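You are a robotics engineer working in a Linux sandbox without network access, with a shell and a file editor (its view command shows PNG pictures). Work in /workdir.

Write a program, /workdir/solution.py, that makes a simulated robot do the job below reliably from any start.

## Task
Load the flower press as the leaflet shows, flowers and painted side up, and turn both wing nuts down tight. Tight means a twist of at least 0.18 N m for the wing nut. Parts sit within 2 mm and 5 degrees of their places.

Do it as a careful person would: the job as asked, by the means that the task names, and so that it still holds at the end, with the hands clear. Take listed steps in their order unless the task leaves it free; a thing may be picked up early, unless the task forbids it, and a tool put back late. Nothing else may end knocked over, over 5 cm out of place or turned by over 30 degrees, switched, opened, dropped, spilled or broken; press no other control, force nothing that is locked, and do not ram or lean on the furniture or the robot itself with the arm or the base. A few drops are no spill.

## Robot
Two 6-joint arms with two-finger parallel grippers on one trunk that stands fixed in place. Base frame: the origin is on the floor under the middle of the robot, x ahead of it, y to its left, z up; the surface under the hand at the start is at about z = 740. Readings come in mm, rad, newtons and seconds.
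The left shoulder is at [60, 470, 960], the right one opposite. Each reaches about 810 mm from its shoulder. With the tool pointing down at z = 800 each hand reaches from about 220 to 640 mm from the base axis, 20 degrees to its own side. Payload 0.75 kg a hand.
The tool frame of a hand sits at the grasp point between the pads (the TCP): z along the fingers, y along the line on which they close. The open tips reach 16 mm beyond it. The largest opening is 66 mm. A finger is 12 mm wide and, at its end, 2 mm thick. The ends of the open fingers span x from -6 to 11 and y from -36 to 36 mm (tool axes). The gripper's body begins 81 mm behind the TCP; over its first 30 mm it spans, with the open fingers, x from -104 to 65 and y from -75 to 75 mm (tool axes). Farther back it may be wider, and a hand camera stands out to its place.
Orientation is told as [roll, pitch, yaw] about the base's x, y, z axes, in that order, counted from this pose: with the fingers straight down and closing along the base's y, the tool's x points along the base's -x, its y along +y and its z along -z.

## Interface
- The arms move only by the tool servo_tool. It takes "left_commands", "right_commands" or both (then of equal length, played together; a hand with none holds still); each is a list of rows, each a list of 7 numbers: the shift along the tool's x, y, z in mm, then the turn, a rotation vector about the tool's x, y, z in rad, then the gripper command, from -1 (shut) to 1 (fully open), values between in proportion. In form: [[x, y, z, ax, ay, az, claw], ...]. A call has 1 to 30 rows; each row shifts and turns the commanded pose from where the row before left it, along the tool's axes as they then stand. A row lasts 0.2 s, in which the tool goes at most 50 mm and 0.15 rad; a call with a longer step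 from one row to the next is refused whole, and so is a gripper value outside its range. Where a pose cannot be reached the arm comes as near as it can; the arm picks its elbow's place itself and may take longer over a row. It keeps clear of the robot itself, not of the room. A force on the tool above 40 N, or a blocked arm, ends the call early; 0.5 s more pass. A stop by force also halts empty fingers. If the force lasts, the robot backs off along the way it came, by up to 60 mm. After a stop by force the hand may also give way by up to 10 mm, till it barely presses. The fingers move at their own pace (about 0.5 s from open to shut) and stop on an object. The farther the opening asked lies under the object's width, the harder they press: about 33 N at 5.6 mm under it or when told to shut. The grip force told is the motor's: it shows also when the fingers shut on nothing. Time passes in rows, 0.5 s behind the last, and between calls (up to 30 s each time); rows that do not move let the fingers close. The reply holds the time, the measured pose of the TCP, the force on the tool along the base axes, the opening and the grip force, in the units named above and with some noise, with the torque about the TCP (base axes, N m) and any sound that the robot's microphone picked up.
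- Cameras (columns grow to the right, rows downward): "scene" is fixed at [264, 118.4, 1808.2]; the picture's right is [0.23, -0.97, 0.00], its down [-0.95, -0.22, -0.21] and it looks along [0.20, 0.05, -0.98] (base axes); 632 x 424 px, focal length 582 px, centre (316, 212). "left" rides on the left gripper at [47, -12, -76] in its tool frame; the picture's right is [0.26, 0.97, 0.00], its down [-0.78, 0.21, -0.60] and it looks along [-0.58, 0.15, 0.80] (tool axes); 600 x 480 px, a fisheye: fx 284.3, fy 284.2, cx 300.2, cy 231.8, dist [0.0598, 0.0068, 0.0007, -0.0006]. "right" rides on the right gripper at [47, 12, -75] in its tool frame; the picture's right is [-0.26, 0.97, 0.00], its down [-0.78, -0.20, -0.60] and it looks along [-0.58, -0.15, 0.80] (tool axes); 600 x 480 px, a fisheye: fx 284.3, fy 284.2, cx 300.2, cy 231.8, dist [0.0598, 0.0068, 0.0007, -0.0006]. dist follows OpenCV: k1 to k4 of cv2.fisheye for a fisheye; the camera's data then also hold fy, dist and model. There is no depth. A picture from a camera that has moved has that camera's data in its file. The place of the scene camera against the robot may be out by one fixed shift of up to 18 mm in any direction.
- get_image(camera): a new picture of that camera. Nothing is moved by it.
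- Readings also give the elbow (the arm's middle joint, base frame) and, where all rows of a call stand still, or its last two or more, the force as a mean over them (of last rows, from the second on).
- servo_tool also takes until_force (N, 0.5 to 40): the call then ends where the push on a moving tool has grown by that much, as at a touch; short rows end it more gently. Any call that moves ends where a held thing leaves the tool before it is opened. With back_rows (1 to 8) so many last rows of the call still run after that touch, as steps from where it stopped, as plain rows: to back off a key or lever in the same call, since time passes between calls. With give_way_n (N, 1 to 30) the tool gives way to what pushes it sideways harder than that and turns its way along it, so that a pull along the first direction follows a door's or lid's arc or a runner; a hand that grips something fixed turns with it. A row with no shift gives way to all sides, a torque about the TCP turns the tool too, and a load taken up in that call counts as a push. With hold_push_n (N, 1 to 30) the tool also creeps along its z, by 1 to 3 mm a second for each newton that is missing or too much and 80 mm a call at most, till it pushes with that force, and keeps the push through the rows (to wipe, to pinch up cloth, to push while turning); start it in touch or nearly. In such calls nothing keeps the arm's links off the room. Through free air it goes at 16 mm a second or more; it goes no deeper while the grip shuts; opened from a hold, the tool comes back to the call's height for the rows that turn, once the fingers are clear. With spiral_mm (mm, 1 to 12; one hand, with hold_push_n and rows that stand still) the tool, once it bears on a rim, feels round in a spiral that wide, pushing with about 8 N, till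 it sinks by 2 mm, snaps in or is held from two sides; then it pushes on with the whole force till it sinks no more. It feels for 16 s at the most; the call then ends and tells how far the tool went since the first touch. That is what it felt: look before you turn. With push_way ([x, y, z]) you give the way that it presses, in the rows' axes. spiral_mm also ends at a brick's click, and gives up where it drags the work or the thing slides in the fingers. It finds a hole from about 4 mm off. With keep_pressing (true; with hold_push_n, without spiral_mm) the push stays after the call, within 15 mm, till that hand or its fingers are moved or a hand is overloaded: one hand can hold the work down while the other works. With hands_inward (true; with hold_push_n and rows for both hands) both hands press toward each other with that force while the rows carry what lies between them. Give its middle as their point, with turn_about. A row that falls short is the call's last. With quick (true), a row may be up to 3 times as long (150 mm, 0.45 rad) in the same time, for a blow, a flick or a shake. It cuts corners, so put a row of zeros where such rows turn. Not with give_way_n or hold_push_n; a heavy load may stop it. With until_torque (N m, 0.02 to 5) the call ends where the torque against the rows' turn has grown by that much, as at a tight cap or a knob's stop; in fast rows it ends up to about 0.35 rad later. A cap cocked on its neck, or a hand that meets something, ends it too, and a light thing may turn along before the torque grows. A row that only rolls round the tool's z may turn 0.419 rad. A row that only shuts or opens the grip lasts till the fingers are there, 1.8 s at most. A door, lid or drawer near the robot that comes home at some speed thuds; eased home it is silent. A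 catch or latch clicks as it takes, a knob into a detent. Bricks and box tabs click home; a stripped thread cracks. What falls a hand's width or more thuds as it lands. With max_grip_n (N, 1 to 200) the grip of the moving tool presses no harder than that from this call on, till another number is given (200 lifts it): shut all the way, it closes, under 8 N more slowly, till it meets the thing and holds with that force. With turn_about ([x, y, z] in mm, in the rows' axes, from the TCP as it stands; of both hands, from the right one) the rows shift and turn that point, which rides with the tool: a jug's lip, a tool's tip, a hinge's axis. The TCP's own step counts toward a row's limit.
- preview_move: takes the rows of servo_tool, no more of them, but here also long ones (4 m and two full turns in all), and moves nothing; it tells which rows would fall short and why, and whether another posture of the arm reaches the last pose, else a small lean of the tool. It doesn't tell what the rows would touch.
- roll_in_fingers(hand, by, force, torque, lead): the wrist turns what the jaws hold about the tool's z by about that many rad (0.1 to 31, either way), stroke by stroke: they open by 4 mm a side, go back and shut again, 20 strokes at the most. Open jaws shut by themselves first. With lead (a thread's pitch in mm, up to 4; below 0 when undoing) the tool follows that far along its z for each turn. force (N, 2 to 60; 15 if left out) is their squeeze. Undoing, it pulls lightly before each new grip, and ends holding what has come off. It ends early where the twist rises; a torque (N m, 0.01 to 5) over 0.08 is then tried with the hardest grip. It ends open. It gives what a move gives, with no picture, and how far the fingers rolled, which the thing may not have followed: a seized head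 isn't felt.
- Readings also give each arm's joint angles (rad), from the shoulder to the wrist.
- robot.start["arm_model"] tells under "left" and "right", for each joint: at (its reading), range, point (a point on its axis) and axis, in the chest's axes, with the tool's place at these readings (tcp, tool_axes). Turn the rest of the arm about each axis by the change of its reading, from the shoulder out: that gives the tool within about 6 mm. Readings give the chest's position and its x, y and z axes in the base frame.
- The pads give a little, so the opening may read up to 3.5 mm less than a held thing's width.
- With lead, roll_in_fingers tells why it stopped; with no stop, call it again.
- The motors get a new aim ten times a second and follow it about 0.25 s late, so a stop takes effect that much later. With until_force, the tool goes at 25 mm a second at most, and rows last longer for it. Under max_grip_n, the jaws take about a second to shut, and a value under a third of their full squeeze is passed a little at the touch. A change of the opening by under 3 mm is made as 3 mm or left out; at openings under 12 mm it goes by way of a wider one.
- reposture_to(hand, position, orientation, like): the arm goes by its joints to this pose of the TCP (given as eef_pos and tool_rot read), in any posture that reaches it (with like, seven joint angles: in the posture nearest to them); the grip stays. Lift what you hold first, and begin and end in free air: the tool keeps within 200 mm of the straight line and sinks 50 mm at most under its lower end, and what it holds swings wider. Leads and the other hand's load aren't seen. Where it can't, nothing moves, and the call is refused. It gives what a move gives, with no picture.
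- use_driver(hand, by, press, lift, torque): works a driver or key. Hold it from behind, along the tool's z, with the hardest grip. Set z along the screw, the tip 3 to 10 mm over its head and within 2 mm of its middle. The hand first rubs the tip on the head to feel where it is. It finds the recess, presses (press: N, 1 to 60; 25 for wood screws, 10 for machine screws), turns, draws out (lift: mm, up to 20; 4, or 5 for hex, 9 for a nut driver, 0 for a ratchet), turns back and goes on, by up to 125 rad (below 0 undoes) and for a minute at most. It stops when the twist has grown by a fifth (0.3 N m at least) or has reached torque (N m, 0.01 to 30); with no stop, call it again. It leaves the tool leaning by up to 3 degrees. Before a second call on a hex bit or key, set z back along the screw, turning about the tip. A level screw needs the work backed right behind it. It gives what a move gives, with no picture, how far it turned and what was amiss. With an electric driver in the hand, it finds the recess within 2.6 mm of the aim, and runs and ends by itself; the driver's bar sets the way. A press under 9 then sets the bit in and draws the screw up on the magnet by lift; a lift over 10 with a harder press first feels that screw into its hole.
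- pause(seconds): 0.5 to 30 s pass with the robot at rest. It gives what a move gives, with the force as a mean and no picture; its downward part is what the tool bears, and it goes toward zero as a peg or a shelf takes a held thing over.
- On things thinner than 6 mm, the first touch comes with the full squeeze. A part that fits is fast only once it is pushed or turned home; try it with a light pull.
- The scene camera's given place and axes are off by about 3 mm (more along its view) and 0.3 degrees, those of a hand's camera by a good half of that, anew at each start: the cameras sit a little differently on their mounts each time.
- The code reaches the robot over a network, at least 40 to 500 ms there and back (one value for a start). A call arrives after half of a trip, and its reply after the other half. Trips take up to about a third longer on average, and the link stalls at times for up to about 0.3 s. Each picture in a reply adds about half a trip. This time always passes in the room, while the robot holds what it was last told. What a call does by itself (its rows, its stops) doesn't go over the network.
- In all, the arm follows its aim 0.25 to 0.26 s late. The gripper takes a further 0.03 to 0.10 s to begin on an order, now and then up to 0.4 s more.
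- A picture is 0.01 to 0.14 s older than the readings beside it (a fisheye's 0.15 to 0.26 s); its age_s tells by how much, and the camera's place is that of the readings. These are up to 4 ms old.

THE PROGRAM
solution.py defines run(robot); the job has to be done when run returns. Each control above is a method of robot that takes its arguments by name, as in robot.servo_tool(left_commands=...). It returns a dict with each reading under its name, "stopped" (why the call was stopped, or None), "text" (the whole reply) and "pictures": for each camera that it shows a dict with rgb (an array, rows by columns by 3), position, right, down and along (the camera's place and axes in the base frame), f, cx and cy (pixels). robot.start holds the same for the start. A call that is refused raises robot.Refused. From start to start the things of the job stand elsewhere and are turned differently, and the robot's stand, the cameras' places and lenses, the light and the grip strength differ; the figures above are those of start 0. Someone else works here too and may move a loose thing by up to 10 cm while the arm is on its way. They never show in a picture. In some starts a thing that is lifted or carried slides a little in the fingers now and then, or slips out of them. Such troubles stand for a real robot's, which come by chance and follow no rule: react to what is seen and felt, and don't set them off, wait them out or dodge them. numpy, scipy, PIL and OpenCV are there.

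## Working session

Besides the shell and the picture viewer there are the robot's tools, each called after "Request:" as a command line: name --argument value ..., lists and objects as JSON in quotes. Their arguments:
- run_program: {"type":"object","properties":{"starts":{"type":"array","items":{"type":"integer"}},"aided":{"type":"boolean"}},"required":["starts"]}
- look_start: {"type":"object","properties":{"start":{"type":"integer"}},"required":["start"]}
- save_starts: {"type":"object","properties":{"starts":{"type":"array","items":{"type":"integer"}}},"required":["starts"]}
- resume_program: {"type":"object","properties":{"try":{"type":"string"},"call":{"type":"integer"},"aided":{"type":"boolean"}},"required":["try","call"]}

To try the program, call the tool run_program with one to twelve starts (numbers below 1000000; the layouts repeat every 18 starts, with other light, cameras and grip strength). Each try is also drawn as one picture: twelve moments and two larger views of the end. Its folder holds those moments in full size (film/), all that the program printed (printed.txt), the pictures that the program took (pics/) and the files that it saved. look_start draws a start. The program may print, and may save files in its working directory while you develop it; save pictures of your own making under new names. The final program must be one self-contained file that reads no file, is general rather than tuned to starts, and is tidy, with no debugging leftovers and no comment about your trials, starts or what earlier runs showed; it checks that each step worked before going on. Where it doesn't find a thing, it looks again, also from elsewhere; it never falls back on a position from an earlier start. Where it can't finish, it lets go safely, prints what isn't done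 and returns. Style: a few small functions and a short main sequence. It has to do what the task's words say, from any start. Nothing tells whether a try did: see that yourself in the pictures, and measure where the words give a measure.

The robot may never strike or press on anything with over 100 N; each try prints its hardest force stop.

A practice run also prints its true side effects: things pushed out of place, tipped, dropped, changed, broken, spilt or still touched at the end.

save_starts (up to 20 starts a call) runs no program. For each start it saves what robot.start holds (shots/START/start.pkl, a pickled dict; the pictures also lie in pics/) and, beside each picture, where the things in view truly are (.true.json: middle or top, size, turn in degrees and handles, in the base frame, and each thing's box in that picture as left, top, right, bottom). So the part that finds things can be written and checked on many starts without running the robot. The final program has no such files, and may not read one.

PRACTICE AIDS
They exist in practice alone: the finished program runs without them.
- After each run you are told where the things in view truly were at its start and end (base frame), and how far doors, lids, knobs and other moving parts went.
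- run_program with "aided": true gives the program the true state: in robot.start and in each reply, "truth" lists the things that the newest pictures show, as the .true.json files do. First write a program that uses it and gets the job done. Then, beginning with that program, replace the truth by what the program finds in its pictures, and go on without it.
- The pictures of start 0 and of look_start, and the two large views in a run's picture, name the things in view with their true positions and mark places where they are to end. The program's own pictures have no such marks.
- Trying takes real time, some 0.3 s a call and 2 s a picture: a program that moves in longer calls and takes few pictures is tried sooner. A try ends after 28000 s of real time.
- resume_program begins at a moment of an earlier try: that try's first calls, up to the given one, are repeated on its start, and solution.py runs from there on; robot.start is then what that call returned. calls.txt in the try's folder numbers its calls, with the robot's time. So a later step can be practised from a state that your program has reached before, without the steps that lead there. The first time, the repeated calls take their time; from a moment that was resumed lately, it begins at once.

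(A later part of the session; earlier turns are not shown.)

Request:
run_program --starts '[200,201,202,204,206,207,208,209,210,212,213,214]' --aided true

```text
start 200: the program ran to its end; ended at 1691 s after 817 calls; force stops 0; side effects: none; picture: runs/037_start200/film.png
truly, at the start (base frame, mm): press base middle [603.0, 96.0, 771.0], turned -102.0 degrees; cardboard pad middle [559.0, 289.0, 756.0], turned -10.0 degrees; daisy blotter middle [587.0, -151.0, 755.0], turned 7.0 degrees; cardboard pad middle [601.0, -235.0, 756.0], turned 6.0 degrees; violet blotter middle [610.0, 539.0, 755.0], turned -10.0 degrees; cardboard pad middle [576.0, 372.0, 756.0], turned -11.0 degrees; fern blotter middle [574.0, -67.0, 755.0], turned 8.0 degrees; cardboard pad middle [593.0, 456.0, 756.0], turned -13.0 degrees; painted board middle [436.0, -380.0, 746.0], turned -94.0 degrees; washer middle [498.0, 137.0, 755.0], turned -109.0 degrees; washer middle [377.0, 124.0, 755.0], turned -73.0 degrees; wing nut middle [514.0, 12.0, 747.0], turned 146.0 degrees; wing nut middle [266.0, 186.0, 747.0], turned 174.0 degrees; washer rest middle [384.0, 103.0, 747.0], turned -73.0 degrees; washer rest middle [505.0, 158.0, 747.0], turned -109.0 degrees; drying rest middle [594.0, -192.0, 747.0], turned -81.0 degrees
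truly, at the end (base frame, mm): press base middle [278.0, -6.0, 771.0], turned -94.0 degrees; cardboard pad middle [279.0, -5.0, 776.0], turned -95.0 degrees; daisy blotter middle [278.0, -6.0, 759.0], turned 86.0 degrees; cardboard pad middle [279.0, -5.0, 756.0], turned 85.0 degrees; violet blotter middle [278.0, -6.0, 766.0], turned -94.0 degrees; cardboard pad middle [278.0, -5.0, 769.0], turned -94.0 degrees; fern blotter middle [278.0, -5.0, 773.0], turned 86.0 degrees; cardboard pad middle [278.0, -5.0, 763.0], turned -94.0 degrees; painted board middle [278.0, -6.0, 784.0], turned -94.0 degrees; washer middle [274.0, -75.0, 791.0], turned 152.0 degrees; washer middle [284.0, 64.0, 791.0], turned 8.0 degrees; wing nut middle [283.0, 64.0, 807.0], turned -163.0 degrees; wing nut middle [273.0, -75.0, 807.0], turned -169.0 degrees; drying rest middle [584.0, 414.0, 747.0], turned -102.0 degrees; washer rest middle [505.0, 158.0, 747.0], turned -109.0 degrees; washer rest middle [384.0, 103.0, 747.0], turned -73.0 degrees
Trouble: the fingers missed the nut.
Trouble: dropped on purpose.
Not done: turn a wing nut down; turn a wing nut down; tighten a wing nut; tighten a wing nut.

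start 201: the program ran to its end; ended at 1375 s after 655 calls; force stops 0; side effects: none; picture: runs/037_start201/film.png
truly, at the start (base frame, mm): press base middle [552.0, 28.0, 771.0], turned 5.0 degrees; cardboard pad middle [580.0, 191.0, 756.0], turned 21.0 degrees; daisy blotter middle [567.0, -189.0, 755.0], turned -8.0 degrees; cardboard pad middle [558.0, -273.0, 756.0], turned -7.0 degrees; violet blotter middle [498.0, 432.0, 755.0], turned 21.0 degrees; cardboard pad middle [552.0, 271.0, 756.0], turned 20.0 degrees; fern blotter middle [576.0, -105.0, 755.0], turned -7.0 degrees; cardboard pad middle [525.0, 352.0, 756.0], turned 18.0 degrees; painted board middle [603.0, -342.0, 760.0], turned -176.0 degrees; washer middle [340.0, -30.0, 755.0], turned -73.0 degrees; washer middle [400.0, -24.0, 755.0], turned -90.0 degrees; wing nut middle [393.0, 263.0, 747.0], turned -164.0 degrees; wing nut middle [321.0, 210.0, 747.0], turned 139.0 degrees; washer rest middle [400.0, -46.0, 747.0], turned -90.0 degrees; washer rest middle [333.0, -9.0, 747.0], turned -73.0 degrees; drying rest middle [563.0, -231.0, 747.0], turned -96.0 degrees
truly, at the end (base frame, mm): press base middle [249.0, -5.0, 771.0], turned -93.0 degrees; cardboard pad middle [249.0, -4.0, 776.0], turned -93.0 degrees; daisy blotter middle [250.0, -6.0, 759.0], turned 87.0 degrees; cardboard pad middle [249.0, -5.0, 763.0], turned 87.0 degrees; violet blotter middle [249.0, -4.0, 766.0], turned -93.0 degrees; cardboard pad middle [249.0, -4.0, 756.0], turned -92.0 degrees; cardboard pad middle [249.0, -4.0, 769.0], turned -93.0 degrees; painted board middle [249.0, -5.0, 784.0], turned -92.0 degrees; washer middle [246.0, -75.0, 791.0], turned -4.0 degrees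; washer middle [252.0, 65.0, 791.0], turned -4.0 degrees; wing nut middle [253.0, 65.0, 807.0], turned -116.0 degrees; wing nut middle [246.0, -75.0, 807.0], turned -173.0 degrees; drying rest middle [539.0, 311.0, 747.0], turned -71.0 degrees; drying rest middle [563.0, -231.0, 747.0], turned -96.0 degrees
Trouble: the pad did not come up.
Not done: turn a wing nut down; turn a wing nut down; tighten a wing nut; tighten a wing nut.

start 202: the program ran to its end; ended at 1781 s after 784 calls; force stops 0; side effects: none; picture: runs/037_start202/film.png
truly, at the start (base frame, mm): press base middle [606.0, 59.0, 771.0], turned 40.0 degrees; cardboard pad middle [572.0, 236.0, 756.0], turned 11.0 degrees; daisy blotter middle [587.0, -201.0, 755.0], turned 5.0 degrees; cardboard pad middle [597.0, -285.0, 756.0], turned 4.0 degrees; violet blotter middle [531.0, 488.0, 755.0], turned 11.0 degrees; cardboard pad middle [559.0, 320.0, 756.0], turned 10.0 degrees; fern blotter middle [577.0, -117.0, 755.0], turned 6.0 degrees; cardboard pad middle [545.0, 404.0, 756.0], turned 8.0 degrees; painted board middle [504.0, -487.0, 746.0], turned 26.0 degrees; washer middle [376.0, 61.0, 755.0], turned -107.0 degrees; washer middle [482.0, 45.0, 755.0], turned -105.0 degrees; wing nut middle [474.0, 103.0, 747.0], turned 91.0 degrees; wing nut middle [361.0, 196.0, 747.0], turned -134.0 degrees; washer rest middle [382.0, 82.0, 747.0], turned -107.0 degrees; washer rest middle [477.0, 23.0, 747.0], turned -105.0 degrees; drying rest middle [552.0, 361.0, 747.0], turned -81.0 degrees
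truly, at the end (base frame, mm): press base middle [288.0, -7.0, 771.0], turned 83.0 degrees; cardboard pad middle [288.0, -7.0, 776.0], turned -98.0 degrees; daisy blotter middle [288.0, -8.0, 759.0], turned 82.0 degrees; cardboard pad middle [288.0, -8.0, 763.0], turned 82.0 degrees; violet blotter middle [288.0, -7.0, 766.0], turned -98.0 degrees; cardboard pad middle [288.0, -6.0, 756.0], turned -98.0 degrees; fern blotter middle [288.0, -8.0, 773.0], turned 82.0 degrees; cardboard pad middle [288.0, -6.0, 769.0], turned -98.0 degrees; painted board middle [288.0, -8.0, 784.0], turned 82.0 degrees; washer middle [279.0, -77.0, 791.0], turned 173.0 degrees; washer middle [298.0, 62.0, 791.0], turned -153.0 degrees; wing nut middle [279.0, -76.0, 807.0], turned -164.0 degrees; wing nut middle [297.0, 62.0, 807.0], turned -110.0 degrees; drying rest middle [552.0, 361.0, 747.0], turned -81.0 degrees; drying rest middle [592.0, -243.0, 747.0], turned -83.0 degrees
Trouble: the arm was stopped on its way.
Trouble: dropped on purpose.
Not done: turn a wing nut down; turn a wing nut down; tighten a wing nut; tighten a wing nut.

start 204: the program ran to its end; ended at 1475 s after 683 calls; force stops 0; side effects: none; picture: runs/037_start204/film.png
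truly, at the start (base frame, mm): press base middle [615.0, 98.0, 771.0], turned -138.0 degrees; cardboard pad middle [506.0, 333.0, 756.0], turned -14.0 degrees; daisy blotter middle [561.0, -158.0, 755.0], turned -7.0 degrees; cardboard pad middle [553.0, -243.0, 756.0], turned -8.0 degrees; violet blotter middle [577.0, 578.0, 755.0], turned -14.0 degrees; cardboard pad middle [530.0, 415.0, 756.0], turned -15.0 degrees; fern blotter middle [568.0, -74.0, 755.0], turned -6.0 degrees; cardboard pad middle [553.0, 497.0, 756.0], turned -17.0 degrees; painted board middle [530.0, -357.0, 758.0], turned -123.0 degrees; washer middle [481.0, 147.0, 755.0], turned -94.0 degrees; washer middle [457.0, 49.0, 755.0], turned -85.0 degrees; wing nut middle [408.0, 95.0, 747.0], turned 90.0 degrees; wing nut middle [386.0, 4.0, 747.0], turned 156.0 degrees; washer rest middle [483.0, 169.0, 747.0], turned -94.0 degrees; drying rest middle [557.0, -200.0, 747.0], turned -95.0 degrees; washer rest middle [459.0, 27.0, 747.0], turned -85.0 degrees
truly, at the end (base frame, mm): press base middle [272.0, -1.0, 771.0], turned -90.0 degrees; cardboard pad middle [272.0, 0.0, 776.0], turned -89.0 degrees; daisy blotter middle [272.0, 0.0, 759.0], turned 91.0 degrees; cardboard pad middle [272.0, -2.0, 756.0], turned 91.0 degrees; violet blotter middle [271.0, 0.0, 766.0], turned -89.0 degrees; cardboard pad middle [271.0, 0.0, 763.0], turned -89.0 degrees; fern blotter middle [271.0, -1.0, 773.0], turned 90.0 degrees; cardboard pad middle [271.0, 0.0, 769.0], turned -89.0 degrees; painted board middle [271.0, -1.0, 784.0], turned -90.0 degrees; washer middle [273.0, -71.0, 791.0], turned -178.0 degrees; washer middle [271.0, 69.0, 791.0], turned -161.0 degrees; wing nut middle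 [272.0, -71.0, 807.0], turned -166.0 degrees; wing nut middle [272.0, 69.0, 807.0], turned -158.0 degrees; drying rest middle [542.0, 456.0, 747.0], turned -106.0 degrees; washer rest middle [483.0, 169.0, 747.0], turned -94.0 degrees; drying rest middle [557.0, -200.0, 747.0], turned -95.0 degrees
Trouble: the arm was stopped on its way.
Not done: turn a wing nut down; turn a wing nut down; tighten a wing nut; tighten a wing nut.

start 206: the program ran to its end; ended at 2083 s after 983 calls; force stops 0; side effects: none; picture: runs/037_start206/film.png
truly, at the start (base frame, mm): press base middle [551.0, -50.0, 771.0], turned -19.0 degrees; cardboard pad middle [539.0, 163.0, 756.0], turned -17.0 degrees; daisy blotter middle [506.0, -292.0, 755.0], turned -14.0 degrees; cardboard pad middle [488.0, -375.0, 756.0], turned -15.0 degrees; violet blotter middle [621.0, 405.0, 755.0], turned -17.0 degrees; cardboard pad middle [566.0, 244.0, 756.0], turned -18.0 degrees; fern blotter middle [524.0, -209.0, 755.0], turned -13.0 degrees; cardboard pad middle [594.0, 324.0, 756.0], turned -20.0 degrees; painted board middle [557.0, -536.0, 746.0], turned -90.0 degrees; washer middle [370.0, 47.0, 755.0], turned -114.0 degrees; washer middle [396.0, -44.0, 755.0], turned -99.0 degrees; wing nut middle [352.0, 212.0, 747.0], turned 122.0 degrees; wing nut middle [299.0, 102.0, 747.0], turned 69.0 degrees; washer rest middle [379.0, 67.0, 747.0], turned -114.0 degrees; washer rest middle [393.0, -65.0, 747.0], turned -99.0 degrees; drying rest middle [497.0, -333.0, 747.0], turned -102.0 degrees
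truly, at the end (base frame, mm): press base middle [282.0, 46.0, 771.0], turned -94.0 degrees; daisy blotter middle [282.0, 45.0, 759.0], turned 86.0 degrees; violet blotter middle [282.0, 45.0, 766.0], turned -94.0 degrees; cardboard pad middle [282.0, 46.0, 756.0], turned -93.0 degrees; fern blotter middle [281.0, 45.0, 773.0], turned 86.0 degrees; painted board middle [282.0, 45.0, 784.0], turned 86.0 degrees; washer middle [287.0, 116.0, 791.0], turned -163.0 degrees; washer middle [278.0, -24.0, 791.0], turned -25.0 degrees; wing nut middle [286.0, 116.0, 807.0], turned 72.0 degrees; wing nut middle [278.0, -24.0, 807.0], turned -169.0 degrees; drying rest middle [497.0, -333.0, 747.0], turned -102.0 degrees; drying rest middle [580.0, 283.0, 747.0], turned -109.0 degrees
Trouble: dropped on purpose.
Trouble: the fingers missed the pad.
Trouble: the fingers missed the pad.
Trouble: the fingers missed the pad.
Not done: turn a wing nut down; turn a wing nut down; tighten a wing nut; tighten a wing nut.

start 207: the program ran to its end; ended at 1679 s after 682 calls; force stops 0; side effects: none; picture: runs/037_start207/film.png
truly, at the start (base frame, mm): press base middle [466.0, 6.0, 771.0], turned -88.0 degrees; cardboard pad middle [589.0, 221.0, 756.0], turned 22.0 degrees; daisy blotter middle [572.0, -242.0, 755.0], turned 10.0 degrees; cardboard pad middle [590.0, -325.0, 756.0], turned 9.0 degrees; violet blotter middle [500.0, 460.0, 755.0], turned 22.0 degrees; cardboard pad middle [560.0, 301.0, 756.0], turned 21.0 degrees; fern blotter middle [554.0, -159.0, 755.0], turned 11.0 degrees; cardboard pad middle [530.0, 380.0, 756.0], turned 19.0 degrees; painted board middle [356.0, -419.0, 746.0], turned 12.0 degrees; washer middle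 [349.0, 40.0, 755.0], turned -62.0 degrees; washer middle [361.0, -30.0, 755.0], turned -88.0 degrees; wing nut middle [587.0, -53.0, 747.0], turned -81.0 degrees; wing nut middle [390.0, 131.0, 747.0], turned -7.0 degrees; washer rest middle [339.0, 60.0, 747.0], turned -62.0 degrees; washer rest middle [361.0, -52.0, 747.0], turned -88.0 degrees; drying rest middle [581.0, -283.0, 747.0], turned -78.0 degrees
truly, at the end (base frame, mm): press base middle [268.0, -66.0, 771.0], turned -98.0 degrees; cardboard pad middle [269.0, -66.0, 776.0], turned -99.0 degrees; daisy blotter middle [268.0, -67.0, 759.0], turned 81.0 degrees; cardboard pad middle [268.0, -67.0, 756.0], turned 81.0 degrees; violet blotter middle [268.0, -66.0, 766.0], turned -98.0 degrees; cardboard pad middle [268.0, -66.0, 763.0], turned -99.0 degrees; fern blotter middle [268.0, -67.0, 773.0], turned 81.0 degrees; cardboard pad middle [268.0, -67.0, 769.0], turned -99.0 degrees; painted board middle [268.0, -67.0, 784.0], turned 81.0 degrees; washer middle [279.0, 3.0, 791.0], turned 10.0 degrees; washer middle [258.0, -136.0, 791.0], turned -141.0 degrees; wing nut middle [258.0, -136.0, 807.0], turned -3.0 degrees; wing nut middle [278.0, 3.0, 807.0], turned -112.0 degrees; drying rest middle [545.0, 340.0, 747.0], turned -70.0 degrees; drying rest middle [581.0, -283.0, 747.0], turned -78.0 degrees
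Trouble: dropped on purpose.
Not done: turn a wing nut down; turn a wing nut down; tighten a wing nut; tighten a wing nut.

start 208: the program ran to its end; ended at 1442 s after 688 calls; force stops 0; side effects: none; picture: runs/037_start208/film.png
truly, at the start (base frame, mm): press base middle [537.0, 130.0, 771.0], turned 100.0 degrees; cardboard pad middle [516.0, 317.0, 756.0], turned 12.0 degrees; daisy blotter middle [563.0, -132.0, 755.0], turned -18.0 degrees; cardboard pad middle [539.0, -213.0, 756.0], turned -19.0 degrees; violet blotter middle [471.0, 568.0, 755.0], turned 12.0 degrees; cardboard pad middle [501.0, 401.0, 756.0], turned 11.0 degrees; fern blotter middle [586.0, -50.0, 755.0], turned -17.0 degrees; cardboard pad middle [486.0, 485.0, 756.0], turned 9.0 degrees; painted board middle [443.0, -323.0, 758.0], turned 58.0 degrees; washer middle [357.0, 167.0, 755.0], turned -73.0 degrees; washer middle [445.0, 138.0, 755.0], turned -84.0 degrees; wing nut middle [257.0, 28.0, 747.0], turned 7.0 degrees; wing nut middle [255.0, 225.0, 747.0], turned -113.0 degrees; washer rest middle [351.0, 188.0, 747.0], turned -73.0 degrees; drying rest middle [493.0, 442.0, 747.0], turned -80.0 degrees; washer rest middle [447.0, 117.0, 747.0], turned -84.0 degrees
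truly, at the end (base frame, mm): press base middle [274.0, 0.0, 771.0], turned 94.0 degrees; cardboard pad middle [273.0, 1.0, 776.0], turned -86.0 degrees; daisy blotter middle [273.0, 0.0, 759.0], turned 94.0 degrees; cardboard pad middle [274.0, 1.0, 756.0], turned 94.0 degrees; violet blotter middle [273.0, -1.0, 766.0], turned -86.0 degrees; cardboard pad middle [273.0, 0.0, 769.0], turned -86.0 degrees; fern blotter middle [274.0, 0.0, 773.0], turned -86.0 degrees; cardboard pad middle [274.0, -1.0, 763.0], turned -86.0 degrees; painted board middle [273.0, -1.0, 784.0], turned 94.0 degrees; washer middle [279.0, -70.0, 791.0], turned 168.0 degrees; washer middle [268.0, 70.0, 791.0], turned -176.0 degrees; wing nut middle [279.0, -70.0, 807.0], turned 9.0 degrees; wing nut middle [269.0, 70.0, 807.0], turned -163.0 degrees; drying rest middle [493.0, 443.0, 747.0], turned -80.0 degrees; washer rest middle [351.0, 188.0, 747.0], turned -73.0 degrees; washer rest middle [447.0, 117.0, 747.0], turned -84.0 degrees
Trouble: dropped on purpose.
Not done: turn a wing nut down; turn a wing nut down; tighten a wing nut; tighten a wing nut.

start 209: the program ran to its end; ended at 2130 s after 940 calls; force stops 0; side effects: none; picture: runs/037_start209/film.png
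truly, at the start (base frame, mm): press base middle [329.0, 298.0, 771.0], turned -89.0 degrees; cardboard pad middle [561.0, 249.0, 756.0], turned 8.0 degrees; daisy blotter middle [546.0, -99.0, 755.0], turned -4.0 degrees; cardboard pad middle [543.0, -184.0, 756.0], turned -5.0 degrees; violet blotter middle [534.0, 503.0, 755.0], turned 8.0 degrees; cardboard pad middle [552.0, 334.0, 756.0], turned 7.0 degrees; fern blotter middle [549.0, -14.0, 755.0], turned -3.0 degrees; cardboard pad middle [543.0, 418.0, 756.0], turned 5.0 degrees; painted board middle [434.0, -308.0, 755.0], turned -6.0 degrees; washer middle [422.0, 236.0, 755.0], turned -73.0 degrees; washer middle [416.0, 89.0, 755.0], turned -91.0 degrees; wing nut middle [405.0, -62.0, 747.0], turned 21.0 degrees; wing nut middle [559.0, 54.0, 747.0], turned -173.0 degrees; washer rest middle [415.0, 257.0, 747.0], turned -73.0 degrees; washer rest middle [416.0, 67.0, 747.0], turned -91.0 degrees; drying rest middle [545.0, -141.0, 747.0], turned -92.0 degrees
truly, at the end (base frame, mm): press base middle [310.0, -59.0, 771.0], turned -75.0 degrees; cardboard pad middle [310.0, -59.0, 776.0], turned -75.0 degrees; daisy blotter middle [311.0, -59.0, 759.0], turned 105.0 degrees; cardboard pad middle [310.0, -60.0, 763.0], turned 105.0 degrees; violet blotter middle [310.0, -59.0, 766.0], turned -75.0 degrees; cardboard pad middle [310.0, -59.0, 769.0], turned -75.0 degrees; fern blotter middle [310.0, -60.0, 773.0], turned 105.0 degrees; cardboard pad middle [310.0, -58.0, 756.0], turned -75.0 degrees; painted board middle [310.0, -60.0, 784.0], turned 105.0 degrees; washer middle [293.0, 9.0, 791.0], turned 178.0 degrees; washer middle [328.0, -126.0, 791.0], turned 180.0 degrees; wing nut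 middle [292.0, 9.0, 807.0], turned 16.0 degrees; wing nut middle [328.0, -127.0, 807.0], turned -179.0 degrees; drying rest middle [548.0, 375.0, 747.0], turned -84.0 degrees; washer rest middle [415.0, 257.0, 747.0], turned -73.0 degrees
Trouble: dropped on purpose.
Trouble: the fingers missed the pad.
Trouble: found no way to take the pad.
Trouble: the fingers missed the pad.
Not done: turn a wing nut down; turn a wing nut down; tighten a wing nut; tighten a wing nut.

start 210: the program ran to its end; ended at 1584 s after 771 calls; force stops 0; side effects: none; picture: runs/037_start210/film.png
truly, at the start (base frame, mm): press base middle [620.0, 113.0, 771.0], turned -118.0 degrees; cardboard pad middle [543.0, 304.0, 756.0], turned 4.0 degrees; daisy blotter middle [580.0, -173.0, 755.0], turned -14.0 degrees; cardboard pad middle [563.0, -256.0, 756.0], turned -15.0 degrees; violet blotter middle [535.0, 559.0, 755.0], turned 4.0 degrees; cardboard pad middle [540.0, 389.0, 756.0], turned 3.0 degrees; fern blotter middle [598.0, -90.0, 755.0], turned -13.0 degrees; cardboard pad middle [538.0, 474.0, 756.0], turned 1.0 degrees; painted board middle [723.0, -349.0, 746.0], turned 175.0 degrees; washer middle [392.0, 67.0, 755.0], turned -86.0 degrees; washer middle [484.0, 97.0, 755.0], turned -68.0 degrees; wing nut middle [360.0, -21.0, 747.0], turned -144.0 degrees; wing nut middle [419.0, 293.0, 747.0], turned 120.0 degrees; washer rest middle [390.0, 88.0, 747.0], turned -86.0 degrees; washer rest middle [493.0, 77.0, 747.0], turned -68.0 degrees; drying rest middle [539.0, 431.0, 747.0], turned -88.0 degrees
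truly, at the end (base frame, mm): press base middle [281.0, 0.0, 771.0], turned -97.0 degrees; cardboard pad middle [280.0, 1.0, 776.0], turned -97.0 degrees; daisy blotter middle [280.0, 0.0, 759.0], turned 83.0 degrees; cardboard pad middle [280.0, -1.0, 756.0], turned 83.0 degrees; violet blotter middle [280.0, 1.0, 766.0], turned -97.0 degrees; cardboard pad middle [281.0, 0.0, 763.0], turned -96.0 degrees; fern blotter middle [280.0, 0.0, 773.0], turned 83.0 degrees; cardboard pad middle [281.0, 0.0, 769.0], turned -96.0 degrees; painted board middle [281.0, -1.0, 784.0], turned -97.0 degrees; washer middle [272.0, -69.0, 791.0], turned 162.0 degrees; washer middle [289.0, 70.0, 791.0], turned -170.0 degrees; wing nut middle [273.0, -70.0, 807.0], turned 8.0 degrees; wing nut middle [289.0, 69.0, 807.0], turned 67.0 degrees; drying rest middle [539.0, 431.0, 747.0], turned -88.0 degrees; drying rest middle [572.0, -214.0, 747.0], turned -102.0 degrees
Trouble: the arm was stopped on its way.
Trouble: the nut is not where it was.
Not done: turn a wing nut down; turn a wing nut down; tighten a wing nut; tighten a wing nut.

start 212: the program ran to its end; ended at 2767 s after 1179 calls; force stops 0; side effects: none; picture: runs/037_start212/film.png
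truly, at the start (base frame, mm): press base middle [546.0, 192.0, 771.0], turned -85.0 degrees; cardboard pad middle [445.0, 397.0, 756.0], turned -1.0 degrees; daisy blotter middle [478.0, -57.0, 755.0], turned -2.0 degrees; cardboard pad middle [478.0, -142.0, 756.0], turned -3.0 degrees; violet blotter middle [457.0, 652.0, 755.0], turned -1.0 degrees; cardboard pad middle [449.0, 482.0, 756.0], turned -2.0 degrees; fern blotter middle [479.0, 28.0, 755.0], turned -1.0 degrees; cardboard pad middle [453.0, 567.0, 756.0], turned -4.0 degrees; painted board middle [590.0, -321.0, 753.0], turned 134.0 degrees; washer middle [463.0, 251.0, 755.0], turned -102.0 degrees; washer middle [453.0, 149.0, 755.0], turned -106.0 degrees; wing nut middle [647.0, 128.0, 747.0], turned -64.0 degrees; wing nut middle [684.0, 246.0, 747.0], turned -164.0 degrees; washer rest middle [467.0, 272.0, 747.0], turned -102.0 degrees; drying rest middle [478.0, -99.0, 747.0], turned -90.0 degrees; drying rest middle [451.0, 524.0, 747.0], turned -93.0 degrees
truly, at the end (base frame, mm): press base middle [282.0, 29.0, 771.0], turned -86.0 degrees; cardboard pad middle [446.0, 401.0, 756.0], turned -1.0 degrees; daisy blotter middle [282.0, 28.0, 759.0], turned 94.0 degrees; cardboard pad middle [282.0, 28.0, 763.0], turned 95.0 degrees; violet blotter middle [282.0, 28.0, 766.0], turned -86.0 degrees; cardboard pad middle [282.0, 30.0, 756.0], turned -86.0 degrees; fern blotter middle [479.0, 28.0, 755.0], turned -1.0 degrees; cardboard pad middle [489.0, 386.0, 760.0], turned -27.0 degrees; painted board middle [590.0, -321.0, 753.0], turned 134.0 degrees; washer middle [463.0, 251.0, 755.0], turned -102.0 degrees; washer middle [453.0, 149.0, 755.0], turned -106.0 degrees; wing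 nut middle [647.0, 128.0, 747.0], turned -64.0 degrees; wing nut middle [341.0, 226.0, 749.0], turned 58.0 degrees; drying rest middle [452.0, 528.0, 747.0], turned -93.0 degrees; washer rest middle [467.0, 272.0, 747.0], turned -102.0 degrees; washer rest middle [447.0, 128.0, 747.0], turned -106.0 degrees
Trouble: the nut did not come up.
Trouble: dropped on purpose.
Trouble: the arm was stopped on its way.
Trouble: the pad is not where it was.
Trouble: the pad is not where it was.
Trouble: the pad is not where it was.
Trouble: the pad is not where it was.
Trouble: the pad is not where it was.
Not done: lay on the pad; lay on the fern; lay on the pad; lay on the board; put on a washer; put on a washer; start a wing nut; start a wing nut; turn a wing nut down; turn a wing nut down; tighten a wing nut; tighten a wing nut.

start 213: the program ran to its end; ended at 1288 s after 633 calls; force stops 0; side effects: none; picture: runs/037_start213/film.png
truly, at the start (base frame, mm): press base middle [524.0, 101.0, 771.0], turned 16.0 degrees; cardboard pad middle [494.0, 282.0, 756.0], turned -4.0 degrees; daisy blotter middle [434.0, -136.0, 755.0], turned -20.0 degrees; cardboard pad middle [407.0, -217.0, 756.0], turned -21.0 degrees; violet blotter middle [520.0, 536.0, 755.0], turned -4.0 degrees; cardboard pad middle [503.0, 367.0, 756.0], turned -5.0 degrees; fern blotter middle [461.0, -55.0, 755.0], turned -19.0 degrees; cardboard pad middle [511.0, 451.0, 756.0], turned -7.0 degrees; painted board middle [314.0, -111.0, 746.0], turned 67.0 degrees; washer middle [339.0, 146.0, 755.0], turned -86.0 degrees; washer middle [398.0, 80.0, 755.0], turned -88.0 degrees; wing nut middle [329.0, 367.0, 747.0], turned -119.0 degrees; wing nut middle [412.0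, 189.0, 747.0], turned -45.0 degrees; drying rest middle [421.0, -176.0, 747.0], turned -108.0 degrees; washer rest middle [398.0, 58.0, 747.0], turned -88.0 degrees; washer rest middle [338.0, 168.0, 747.0], turned -86.0 degrees
truly, at the end (base frame, mm): press base middle [253.0, 51.0, 771.0], turned 90.0 degrees; cardboard pad middle [253.0, 50.0, 763.0], turned 90.0 degrees; fern blotter middle [253.0, 50.0, 773.0], turned 90.0 degrees; cardboard pad middle [253.0, 52.0, 769.0], turned -90.0 degrees; painted board middle [253.0, 51.0, 784.0], turned 90.0 degrees; washer middle [254.0, -19.0, 791.0], turned 177.0 degrees; washer middle [254.0, 121.0, 791.0], turned -173.0 degrees; wing nut middle [253.0, -19.0, 807.0], turned -122.0 degrees; wing nut middle [253.0, 121.0, 807.0], turned -115.0 degrees; drying rest middle [507.0, 409.0, 747.0], turned -96.0 degrees; drying rest middle [421.0, -176.0, 747.0], turned -108.0 degrees; washer rest middle [338.0, 168.0, 747.0], turned -86.0 degrees
Trouble: the nut is not where it was.
Not done: turn a wing nut down; turn a wing nut down; tighten a wing nut; tighten a wing nut.

start 214: the program ran to its end; ended at 1467 s after 724 calls; force stops 0; side effects: none; picture: runs/037_start214/film.png
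truly, at the start (base frame, mm): press base middle [555.0, 1.0, 771.0], turned 72.0 degrees; cardboard pad middle [500.0, 218.0, 756.0], turned 24.0 degrees; daisy blotter middle [506.0, -257.0, 755.0], turned 2.0 degrees; cardboard pad middle [512.0, -342.0, 756.0], turned 1.0 degrees; violet blotter middle [406.0, 455.0, 755.0], turned 24.0 degrees; cardboard pad middle [469.0, 297.0, 756.0], turned 23.0 degrees; fern blotter middle [501.0, -172.0, 755.0], turned 3.0 degrees; cardboard pad middle [437.0, 376.0, 756.0], turned 21.0 degrees; painted board middle [432.0, -418.0, 756.0], turned 135.0 degrees; washer middle [361.0, 84.0, 755.0], turned -85.0 degrees; washer middle [418.0, -34.0, 755.0], turned -80.0 degrees; wing nut middle [334.0, -80.0, 747.0], turned 164.0 degrees; wing nut middle [276.0, -79.0, 747.0], turned 80.0 degrees; washer rest middle [359.0, 106.0, 747.0], turned -85.0 degrees; washer rest middle [422.0, -56.0, 747.0], turned -80.0 degrees; drying rest middle [509.0, -299.0, 747.0], turned -86.0 degrees
truly, at the end (base frame, mm): press base middle [304.0, 12.0, 771.0], turned 100.0 degrees; cardboard pad middle [303.0, 12.0, 776.0], turned -80.0 degrees; daisy blotter middle [303.0, 11.0, 759.0], turned 100.0 degrees; cardboard pad middle [303.0, 11.0, 763.0], turned 100.0 degrees; violet blotter middle [303.0, 13.0, 766.0], turned -80.0 degrees; cardboard pad middle [303.0, 13.0, 756.0], turned -80.0 degrees; fern blotter middle [303.0, 11.0, 773.0], turned 100.0 degrees; cardboard pad middle [303.0, 13.0, 769.0], turned -80.0 degrees; painted board middle [304.0, 13.0, 784.0], turned -79.0 degrees; washer middle [291.0, 81.0, 791.0], turned -164.0 degrees; washer middle [316.0, -56.0, 791.0], turned 10.0 degrees; wing nut middle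 [291.0, 81.0, 807.0], turned -114.0 degrees; wing nut middle [316.0, -57.0, 807.0], turned 0.0 degrees; drying rest middle [452.0, 338.0, 747.0], turned -68.0 degrees; drying rest middle [509.0, -299.0, 747.0], turned -86.0 degrees; washer rest middle [359.0, 106.0, 747.0], turned -85.0 degrees
Trouble: dropped on purpose.
Not done: turn a wing nut down; turn a wing nut down; tighten a wing nut; tighten a wing nut.
```

```bash
cd /workdir; for s in 212 206 209; do echo == $s; awk '/DROP/{p=1} p' runs/037_start$s/notes.txt | grep -E "STEP|TROUBLE|^plan|groups|stopped|DROP|refit|width|at grasp" | awk '!(/^plan/ && prev ~ /^(plan|groups)/) {print} {prev=$0}' | cut -c1-330 | head -48; done
```

```text
== 212
DROP pad [368.36 -42.38 841.42]
TROUBLE dropped on purpose
groups {'fern': 1} [('base', 0.81, 277.0, -3.0, 754.0), ('board', 0.95, 590.0, -321.0, 759.0), ('violet', 0.93, 460.0, 653.0, 757.0), ('pad', 0.93, 368.0, -42.0, 759.0), ('pad', 0.93, 447.0, 399.0, 758.0), ('pad', 0.91, 456.0, 568.0, 758.0), ('nut', 0.64, 655.0, 132.0, 747.0), ('washer', 0.87, 454.0, 150.0, 756.0), ('washer', 0.
groups {} [('nut', 0.64, 655.0, 132.0, 747.0), ('washer', 0.87, 454.0, 150.0, 756.0), ('washer', 0.83, 464.0, 251.0, 756.0), ('nut', 0.68, 343.0, 228.0, 740.0), ('base', 0.84, 277.0, -3.0, 754.0), ('board', 0.95, 590.0, -321.0, 759.0), ('pad', 0.94, 456.0, 568.0, 757.0), ('violet', 0.93, 460.0, 653.0, 757.0), ('pad', 0.93, 368.0
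STEP add_layer pad t 929.5 call 396
plan ('left', 'pad', array([456., 568., 757.]), 0.0, np.float64(0.1), array([277.,  -3., 770.]))
refit pad [ 0.06 -0.13  0.47 -4.76  4.56 -5.63] 0.94
refit pad [-0.05  0.08  0.12 -0.56  0.12  1.86] 0.95
at grasp [ 0.2   0.6   0.96 -1.77 -2.21 -1.11]
stopped left stopped in row 11 (left hand): the held thing left the tool; the commanded pose is now the measured one []
TROUBLE the arm was stopped on its way
groups {'pad': 1, 'fern': 1} [('base', 0.78, 277.0, -2.0, 754.0), ('violet', 0.94, 460.0, 653.0, 757.0), ('board', 0.94, 590.0, -321.0, 759.0), ('pad', 0.93, 368.0, -42.0, 758.0), ('pad', 0.89, 491.0, 384.0, 761.0), ('nut', 0.64, 655.0, 132.0, 747.0), ('washer', 0.84, 454.0, 150.0, 756.0), ('washer', 0.79, 465.0, 252.0, 756.0), 
groups {'pad': 1} [('nut', 0.64, 655.0, 132.0, 747.0), ('washer', 0.84, 454.0, 150.0, 756.0), ('washer', 0.79, 465.0, 252.0, 756.0), ('nut', 0.65, 342.0, 228.0, 740.0), ('base', 0.84, 277.0, -3.0, 754.0), ('board', 0.95, 589.0, -322.0, 759.0), ('violet', 0.94, 460.0, 653.0, 757.0), ('pad', 0.93, 369.0, -43.0, 764.0), ('pad', 0.9
groups {} [('nut', 0.64, 655.0, 132.0, 747.0), ('washer', 0.84, 454.0, 150.0, 756.0), ('washer', 0.79, 465.0, 252.0, 756.0), ('nut', 0.65, 342.0, 228.0, 740.0), ('base', 0.85, 276.0, -2.0, 754.0), ('board', 0.96, 589.0, -321.0, 759.0), ('violet', 0.94, 460.0, 653.0, 757.0), ('pad', 0.93, 369.0, -43.0, 764.0), ('pad', 0.9, 490.0,
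STEP add_layer pad t 1254.6 call 534
plan ('right', 'pad', array([369., -43., 764.]), 0.0, np.float64(0.1), array([276.,  -2., 770.]))
refit pad [  0.76   1.13  -0.32 -16.75  -4.39   0.5 ] 0.9
refit pad [-0.17 -0.06 -0.39 -2.59  0.65 -1.29] 0.91
at grasp [ 0.63  0.22  0.68 -1.61 -1.92 -4.28]
STEP add_layer violet t 1333.4 call 566
plan ('left', 'violet', array([460., 653., 757.]), 1.0, np.float64(1.4), array([276.,  -3., 773.]))
refit violet [ 0.23  0.44  0.01 -4.55 -0.69 -2.27] 0.91
refit violet [ 0.12 -0.25  0.1   3.01 -1.11 -0.37] 0.93
at grasp [-1.4   0.32 -2.94 -4.12 -7.52 -4.41]
STEP add_layer pad t 1413.9 call 604
plan ('left', 'pad', array([447., 399., 763.]), 1.0, np.float64(1.3), array([275.,   0., 777.]))
refit pad [  0.76   1.97  -1.05   0.62  11.69 -28.8 ] 0.36
TROUBLE the pad is not where it was
groups {'pad': 1} [('base', 0.86, 275.0, -0.0, 754.0), ('board', 0.95, 590.0, -321.0, 759.0), ('fern', 0.9, 479.0, 29.0, 757.0), ('pad', 0.87, 491.0, 387.0, 760.0), ('nut', 0.6, 656.0, 131.0, 747.0), ('washer', 0.88, 454.0, 150.0, 756.0), ('washer', 0.87, 465.0, 251.0, 756.0), ('nut', 0.59, 343.0, 228.0, 740.0)]
groups {'pad': 1} [('nut', 0.6, 656.0, 131.0, 747.0), ('washer', 0.88, 454.0, 150.0, 756.0), ('washer', 0.87, 465.0, 251.0, 756.0), ('nut', 0.59, 343.0, 228.0, 740.0), ('base', 0.86, 275.0, -0.0, 754.0), ('board', 0.95, 590.0, -321.0, 759.0), ('fern', 0.91, 480.0, 28.0, 753.0), ('pad', 0.89, 492.0, 384.0, 757.0)]
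groups {} [('nut', 0.6, 656.0, 131.0, 747.0), ('washer', 0.88, 454.0, 150.0, 756.0), ('washer', 0.87, 465.0, 251.0, 756.0), ('nut', 0.59, 343.0, 228.0, 740.0), ('base', 0.87, 275.0, -0.0, 754.0), ('board', 0.96, 590.0, -322.0, 760.0), ('fern', 0.95, 479.0, 28.0, 757.0), ('pad', 0.89, 492.0, 384.0, 757.0), ('pad', 0.87, 446.0, 40
STEP add_layer pad t 1705.1 call 736
plan ('left', 'pad', array([446., 401., 759.]), 1.0, np.float64(1.5), array([275.,  -0., 777.]))
refit pad [  2.19   1.37  -0.66  10.93  69.47 -13.67] 0.51
TROUBLE the pad is not where it was
groups {'pad': 1} [('base', 0.84, 274.0, 0.0, 754.0), ('board', 0.95, 590.0, -321.0, 759.0), ('fern', 0.91, 478.0, 29.0, 757.0), ('pad', 0.86, 491.0, 387.0, 760.0), ('nut', 0.63, 655.0, 132.0, 747.0), ('washer', 0.81, 454.0, 150.0, 756.0), ('washer', 0.81, 464.0, 252.0, 756.0), ('nut', 0.6, 342.0, 227.0, 740.0)]
groups {'pad': 1} [('nut', 0.63, 655.0, 132.0, 747.0), ('washer', 0.81, 454.0, 150.0, 756.0), ('washer', 0.81, 464.0, 252.0, 756.0), ('nut', 0.6, 342.0, 227.0, 740.0), ('base', 0.84, 274.0, 0.0, 754.0), ('board', 0.95, 590.0, -321.0, 759.0), ('fern', 0.92, 480.0, 27.0, 755.0), ('pad', 0.91, 492.0, 384.0, 758.0)]
groups {} [('nut', 0.63, 655.0, 132.0, 747.0), ('washer', 0.81, 454.0, 150.0, 756.0), ('washer', 0.81, 464.0, 252.0, 756.0), ('nut', 0.6, 342.0, 227.0, 740.0), ('base', 0.87, 274.0, 1.0, 754.0), ('board', 0.96, 589.0, -321.0, 760.0), ('fern', 0.94, 478.0, 29.0, 757.0), ('pad', 0.91, 492.0, 384.0, 758.0), ('pad', 0.87, 447.0, 402
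STEP add_layer pad t 2013.9 call 867
plan ('left', 'pad', array([447., 402., 761.]), 1.0, np.float64(1.2), array([274.,   1., 777.]))
refit pad [  1.35   0.49  -2.43  13.14  69.53 -13.19] 0.51
TROUBLE the pad is not where it was
groups {'pad': 1} [('base', 0.83, 275.0, 1.0, 754.0), ('board', 0.95, 589.0, -321.0, 759.0), ('fern', 0.9, 479.0, 29.0, 757.0), ('pad', 0.88, 491.0, 387.0, 760.0), ('nut', 0.65, 655.0, 132.0, 747.0), ('washer', 0.84, 454.0, 150.0, 756.0), ('washer', 0.83, 465.0, 251.0, 756.0), ('nut', 0.69, 342.0, 228.0, 740.0)]
groups {'pad': 1} [('nut', 0.65, 655.0, 132.0, 747.0), ('washer', 0.84, 454.0, 150.0, 756.0), ('washer', 0.83, 465.0, 251.0, 756.0), ('nut', 0.69, 342.0, 228.0, 740.0), ('base', 0.83, 275.0, 1.0, 754.0), ('board', 0.95, 589.0, -321.0, 759.0), ('fern', 0.91, 480.0, 27.0, 753.0), ('pad', 0.9, 491.0, 384.0, 757.0)]
groups {} [('nut', 0.65, 655.0, 132.0, 747.0), ('washer', 0.84, 454.0, 150.0, 756.0), ('washer', 0.83, 465.0, 251.0, 756.0), ('nut', 0.69, 342.0, 228.0, 740.0), ('base', 0.85, 274.0, -1.0, 754.0), ('board', 0.96, 590.0, -322.0, 760.0), ('fern', 0.92, 479.0, 28.0, 757.0), ('pad', 0.9, 491.0, 384.0, 757.0), ('pad', 0.87, 446.0, 40
STEP add_layer pad t 2326.2 call 999
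plan ('right', 'base', array([274.,  -1., 754.]), 0.0, np.float64(0.0), array([309.,   0., 754.]))
refit base [  0.98  -0.22   1.71  15.07 -16.77   2.61] 0.9
== 206
DROP pad [344.6  -57.21 840.39]
TROUBLE dropped on purpose
groups {} [('base', 0.83, 273.0, -1.0, 754.0), ('board', 0.9, 552.0, -536.0, 751.0), ('fern', 0.88, 520.0, -209.0, 757.0), ('pad', 0.87, 343.0, -56.0, 751.0), ('violet', 0.85, 618.0, 405.0, 760.0), ('pad', 0.84, 591.0, 324.0, 761.0), ('pad', 0.83, 537.0, 164.0, 757.0), ('washer', 0.88, 367.0, 47.0, 756.0), ('washer', 0.85, 393.0
STEP add_layer pad t 764.6 call 343
plan ('left', 'pad', array([591., 324., 761.]), 0.0, np.float64(0.0), array([273.,  -1., 770.]))
refit pad [-0.84  0.   -2.53 -1.79 14.   -0.06] 0.92
refit pad [-0.08 -0.36 -0.11  0.88  2.5   0.02] 0.94
at grasp [ 0.37 -0.14 -0.46 -0.65 -1.61  1.14]
STEP add_layer violet t 836.2 call 382
plan ('left', 'violet', array([618., 405., 760.]), 0.0, np.float64(1.0), array([275.,  -1., 773.]))
refit violet [-1.66 -0.07 -2.58 -2.45  7.73 -1.98] 0.92
refit violet [-0.05 -0.1  -0.12  0.91  0.82  1.83] 0.95
at grasp [-0.23  1.19 -1.92 -3.57 -4.8   0.16]
STEP add_layer pad t 899.7 call 419
plan ('left', 'pad', array([537., 164., 757.]), 1.0, np.float64(1.5), array([274.,   3., 777.]))
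refit pad [  0.15   0.65   1.2  -10.09 -10.78   1.43] 0.86
refit pad [ 0.23  0.09  0.08 -1.46 -0.65  0.01] 0.88
at grasp [-0.39 -0.11 -0.22  2.21  1.34 -1.31]
STEP add_layer fern t 969.3 call 461
plan ('right', 'fern', array([ 520., -209.,  757.]), 1.0, np.float64(1.3), array([273.,   4., 780.]))
refit fern [ 0.38  0.04 -0.01  3.1  -7.6  -1.45] 0.9
refit fern [-0.84 -0.5  -0.06  1.76 -1.6   1.16] 0.91
at grasp [ 0.22 -0.81  0.75  1.9  -0.39  4.2 ]
STEP add_layer pad t 1043.0 call 500
plan ('left', 'pad', array([343., -56., 751.]), 4.444444444444445, np.float64(5.5), array([272.,   1., 784.]))
refit pad [ 1.15 -0.81  0.62 25.01  3.32 -0.08] 0.9
refit pad [-0.16  0.32 -0.36  3.26  1.17  1.06] 0.92
at grasp [ 0.19  0.76 -0.79 -5.41  2.29 -0.75]
width 0.0
TROUBLE the fingers missed the pad
groups {} [('base', 0.92, 271.0, 1.0, 754.0), ('board', 0.89, 552.0, -536.0, 751.0), ('pad', 0.89, 333.0, -53.0, 746.0), ('washer', 0.86, 367.0, 48.0, 756.0), ('washer', 0.85, 383.0, -43.0, 756.0), ('nut', 0.64, 294.0, -179.0, 740.0), ('nut', 0.66, 339.0, 210.0, 740.0)]
STEP add_layer pad t 1248.7 call 584
plan ('left', 'pad', array([333., -53., 746.]), 5.0, np.float64(5.8), array([271.,   1., 784.]))
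refit pad [ 0.47 -1.33  1.15 30.62  5.01  2.58] 0.92
refit pad [-0.19  0.02  0.    1.97  1.18 -1.57] 0.92
at grasp [-0.45  0.12 -0.49 -3.58  0.85  3.54]
width 0.3
TROUBLE the fingers missed the pad
groups {} [('base', 0.92, 270.0, 1.0, 754.0), ('pad', 0.94, 332.0, -54.0, 743.0), ('board', 0.91, 552.0, -536.0, 750.0), ('washer', 0.81, 368.0, 48.0, 756.0), ('washer', 0.82, 383.0, -41.0, 756.0), ('nut', 0.63, 294.0, -179.0, 740.0), ('nut', 0.54, 340.0, 210.0, 740.0)]
STEP add_layer pad t 1436.7 call 663
plan ('left', 'pad', array([332., -54., 743.]), 1.0, np.float64(2.3), array([270.,   1., 784.]))
refit pad [ 0.88 -1.25  1.38 36.36 17.1   2.91] 0.91
refit pad [-0.06 -0.22 -0.07  1.13  0.51 -0.52] 0.9
at grasp [-0.22  0.37  0.46  1.83 -1.72 -0.44]
stopped left stopped in row 4 (left hand): the held thing left the tool; the commanded pose is now the measured one []
width 40.1
TROUBLE the fingers missed the pad
groups {} [('base', 0.89, 270.0, 1.0, 754.0), ('pad', 0.94, 332.0, -53.0, 744.0), ('board', 0.91, 552.0, -536.0, 752.0), ('washer', 0.85, 367.0, 48.0, 756.0), ('washer', 0.87, 383.0, -42.0, 756.0), ('nut', 0.7, 294.0, -179.0, 740.0), ('nut', 0.56, 339.0, 210.0, 740.0)]
== 209
DROP pad [363.35  33.03 840.64]
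TROUBLE dropped on purpose
groups {} [('base', 0.86, 271.0, -7.0, 754.0), ('pad', 0.92, 361.0, 37.0, 747.0), ('board', 0.91, 427.0, -307.0, 762.0), ('washer', 0.8, 414.0, 236.0, 756.0), ('washer', 0.86, 409.0, 89.0, 756.0), ('nut', 0.55, 355.0, -165.0, 740.0), ('nut', 0.6, 277.0, -226.0, 740.0)]
STEP add_layer pad t 1083.7 call 474
plan ('right', 'pad', array([361.,  37., 747.]), 0.0, np.float64(2.3), array([271.,  -7., 784.]))
refit pad [ -0.49  -0.29   0.54  25.31 -21.43  -8.6 ] 0.94
refit pad [-0.22  0.1  -0.13  0.51 -0.78 -0.63] 0.94
at grasp [ 0.19 -0.6  -0.54 -1.26 -0.23 -1.05]
width 0.0
TROUBLE the fingers missed the pad
groups {} [('base', 0.84, 271.0, -7.0, 754.0), ('board', 0.91, 427.0, -307.0, 762.0), ('pad', 0.89, 359.0, 36.0, 738.0), ('washer', 0.85, 415.0, 236.0, 756.0), ('washer', 0.86, 409.0, 89.0, 756.0), ('nut', 0.61, 355.0, -165.0, 740.0), ('nut', 0.63, 277.0, -225.0, 740.0)]
STEP add_layer pad t 1273.3 call 552
plan ('left', 'base', array([271.,  -7., 754.]), 0.0, np.float64(0.1), array([285., -45., 754.]))
refit base [ 0.23 -0.94  0.26 -7.48  7.12 -6.75] 0.86
refit base [ 0.31 -0.17 -0.27  4.24  2.09 -1.83] 0.84
at grasp [-0.27 -0.4  -0.72  2.13  1.47 -2.07]
plan None
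TROUBLE found no way to take the pad
groups {} [('base', 0.86, 284.0, -45.0, 754.0), ('pad', 0.9, 361.0, 33.0, 742.0), ('board', 0.89, 427.0, -308.0, 763.0), ('washer', 0.79, 415.0, 236.0, 756.0), ('washer', 0.84, 409.0, 88.0, 756.0), ('nut', 0.64, 355.0, -164.0, 740.0), ('nut', 0.65, 277.0, -226.0, 740.0)]
STEP add_layer pad t 1460.5 call 631
plan ('right', 'base', array([284., -45., 754.]), 0.0, np.float64(0.1), array([285.,   0., 754.]))
refit base [  0.78   0.18  -1.13  31.88 -13.19  -0.49] 0.77
refit base [  0.5    1.58  -0.53  82.31 -31.59  -3.59] 0.71
at grasp [0.43 0.31 0.7  0.38 0.45 2.72]
plan ('left', 'pad', array([361.,  33., 742.]), 4.0, np.float64(6.7), array([289.,  -2., 784.]))
refit pad [ 4.05 -3.48  5.55  5.59  9.58  5.05] 0.95
refit pad [-0.18  0.09  0.04  1.52  0.71  1.62] 0.94
at grasp [-0.38 -0.21  0.07 -0.89  0.28 -0.6 ]
width 0.0
TROUBLE the fingers missed the pad
groups {} [('base', 0.82, 288.0, -1.0, 754.0), ('pad', 0.93, 351.0, 31.0, 741.0), ('board', 0.92, 427.0, -307.0, 762.0), ('washer', 0.83, 414.0, 236.0, 756.0), ('washer', 0.85, 408.0, 90.0, 756.0), ('nut', 0.64, 355.0, -165.0, 740.0), ('nut', 0.71, 277.0, -226.0, 740.0)]
STEP add_layer pad t 1687.9 call 725
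plan ('left', 'base', array([288.,  -1., 754.]), 0.0, np.float64(0.0), array([309., -60., 754.]))
refit base [-0.43 -0.86 -0.4  -0.2  14.76 -1.74] 0.92
refit base [-0.04  0.15  0.67 -4.07  2.29 -4.27] 0.89
at grasp [-0.08  0.29 -0.48 -0.98  1.03  1.59]
plan ('right', 'pad', array([351.,  31., 741.]), 1.0, np.float64(4.0), array([308., -61., 784.]))
refit pad [ -0.37  -1.95   2.99   7.95 -46.84 -10.99] 0.96
refit pad [ 0.23 -0.07  0.12  2.15  0.05 -1.66] 0.92
at grasp [-0.09 -0.73  0.44 -0.32 -0.96  0.77]
STEP add_layer board t 1801.1 call 780
plan ('right', 'board', array([ 427., -307.,  762.]), 0.0, np.float64(0.0), array([308., -62., 793.]))
refit board [-0.38 -0.35 -1.24 10.3  -4.62  0.09] 0.96
refit board [ 0.23  0.14 -0.48 -1.57  1.39  0.65] 0.94
at grasp [-0.71 -0.38  0.67 -2.15 -1.78  1.16]
STEP add_washer -70 t 1861.9 call 813
plan ('left', 'washer', array([408.,  90., 756.]), 1.7777777777777777, np.float64(5.2), array([ 325., -131.,  798.]))
refit washer [-0.73  0.61 -0.04  0.41 -1.85 -0.  ] 0.76
```

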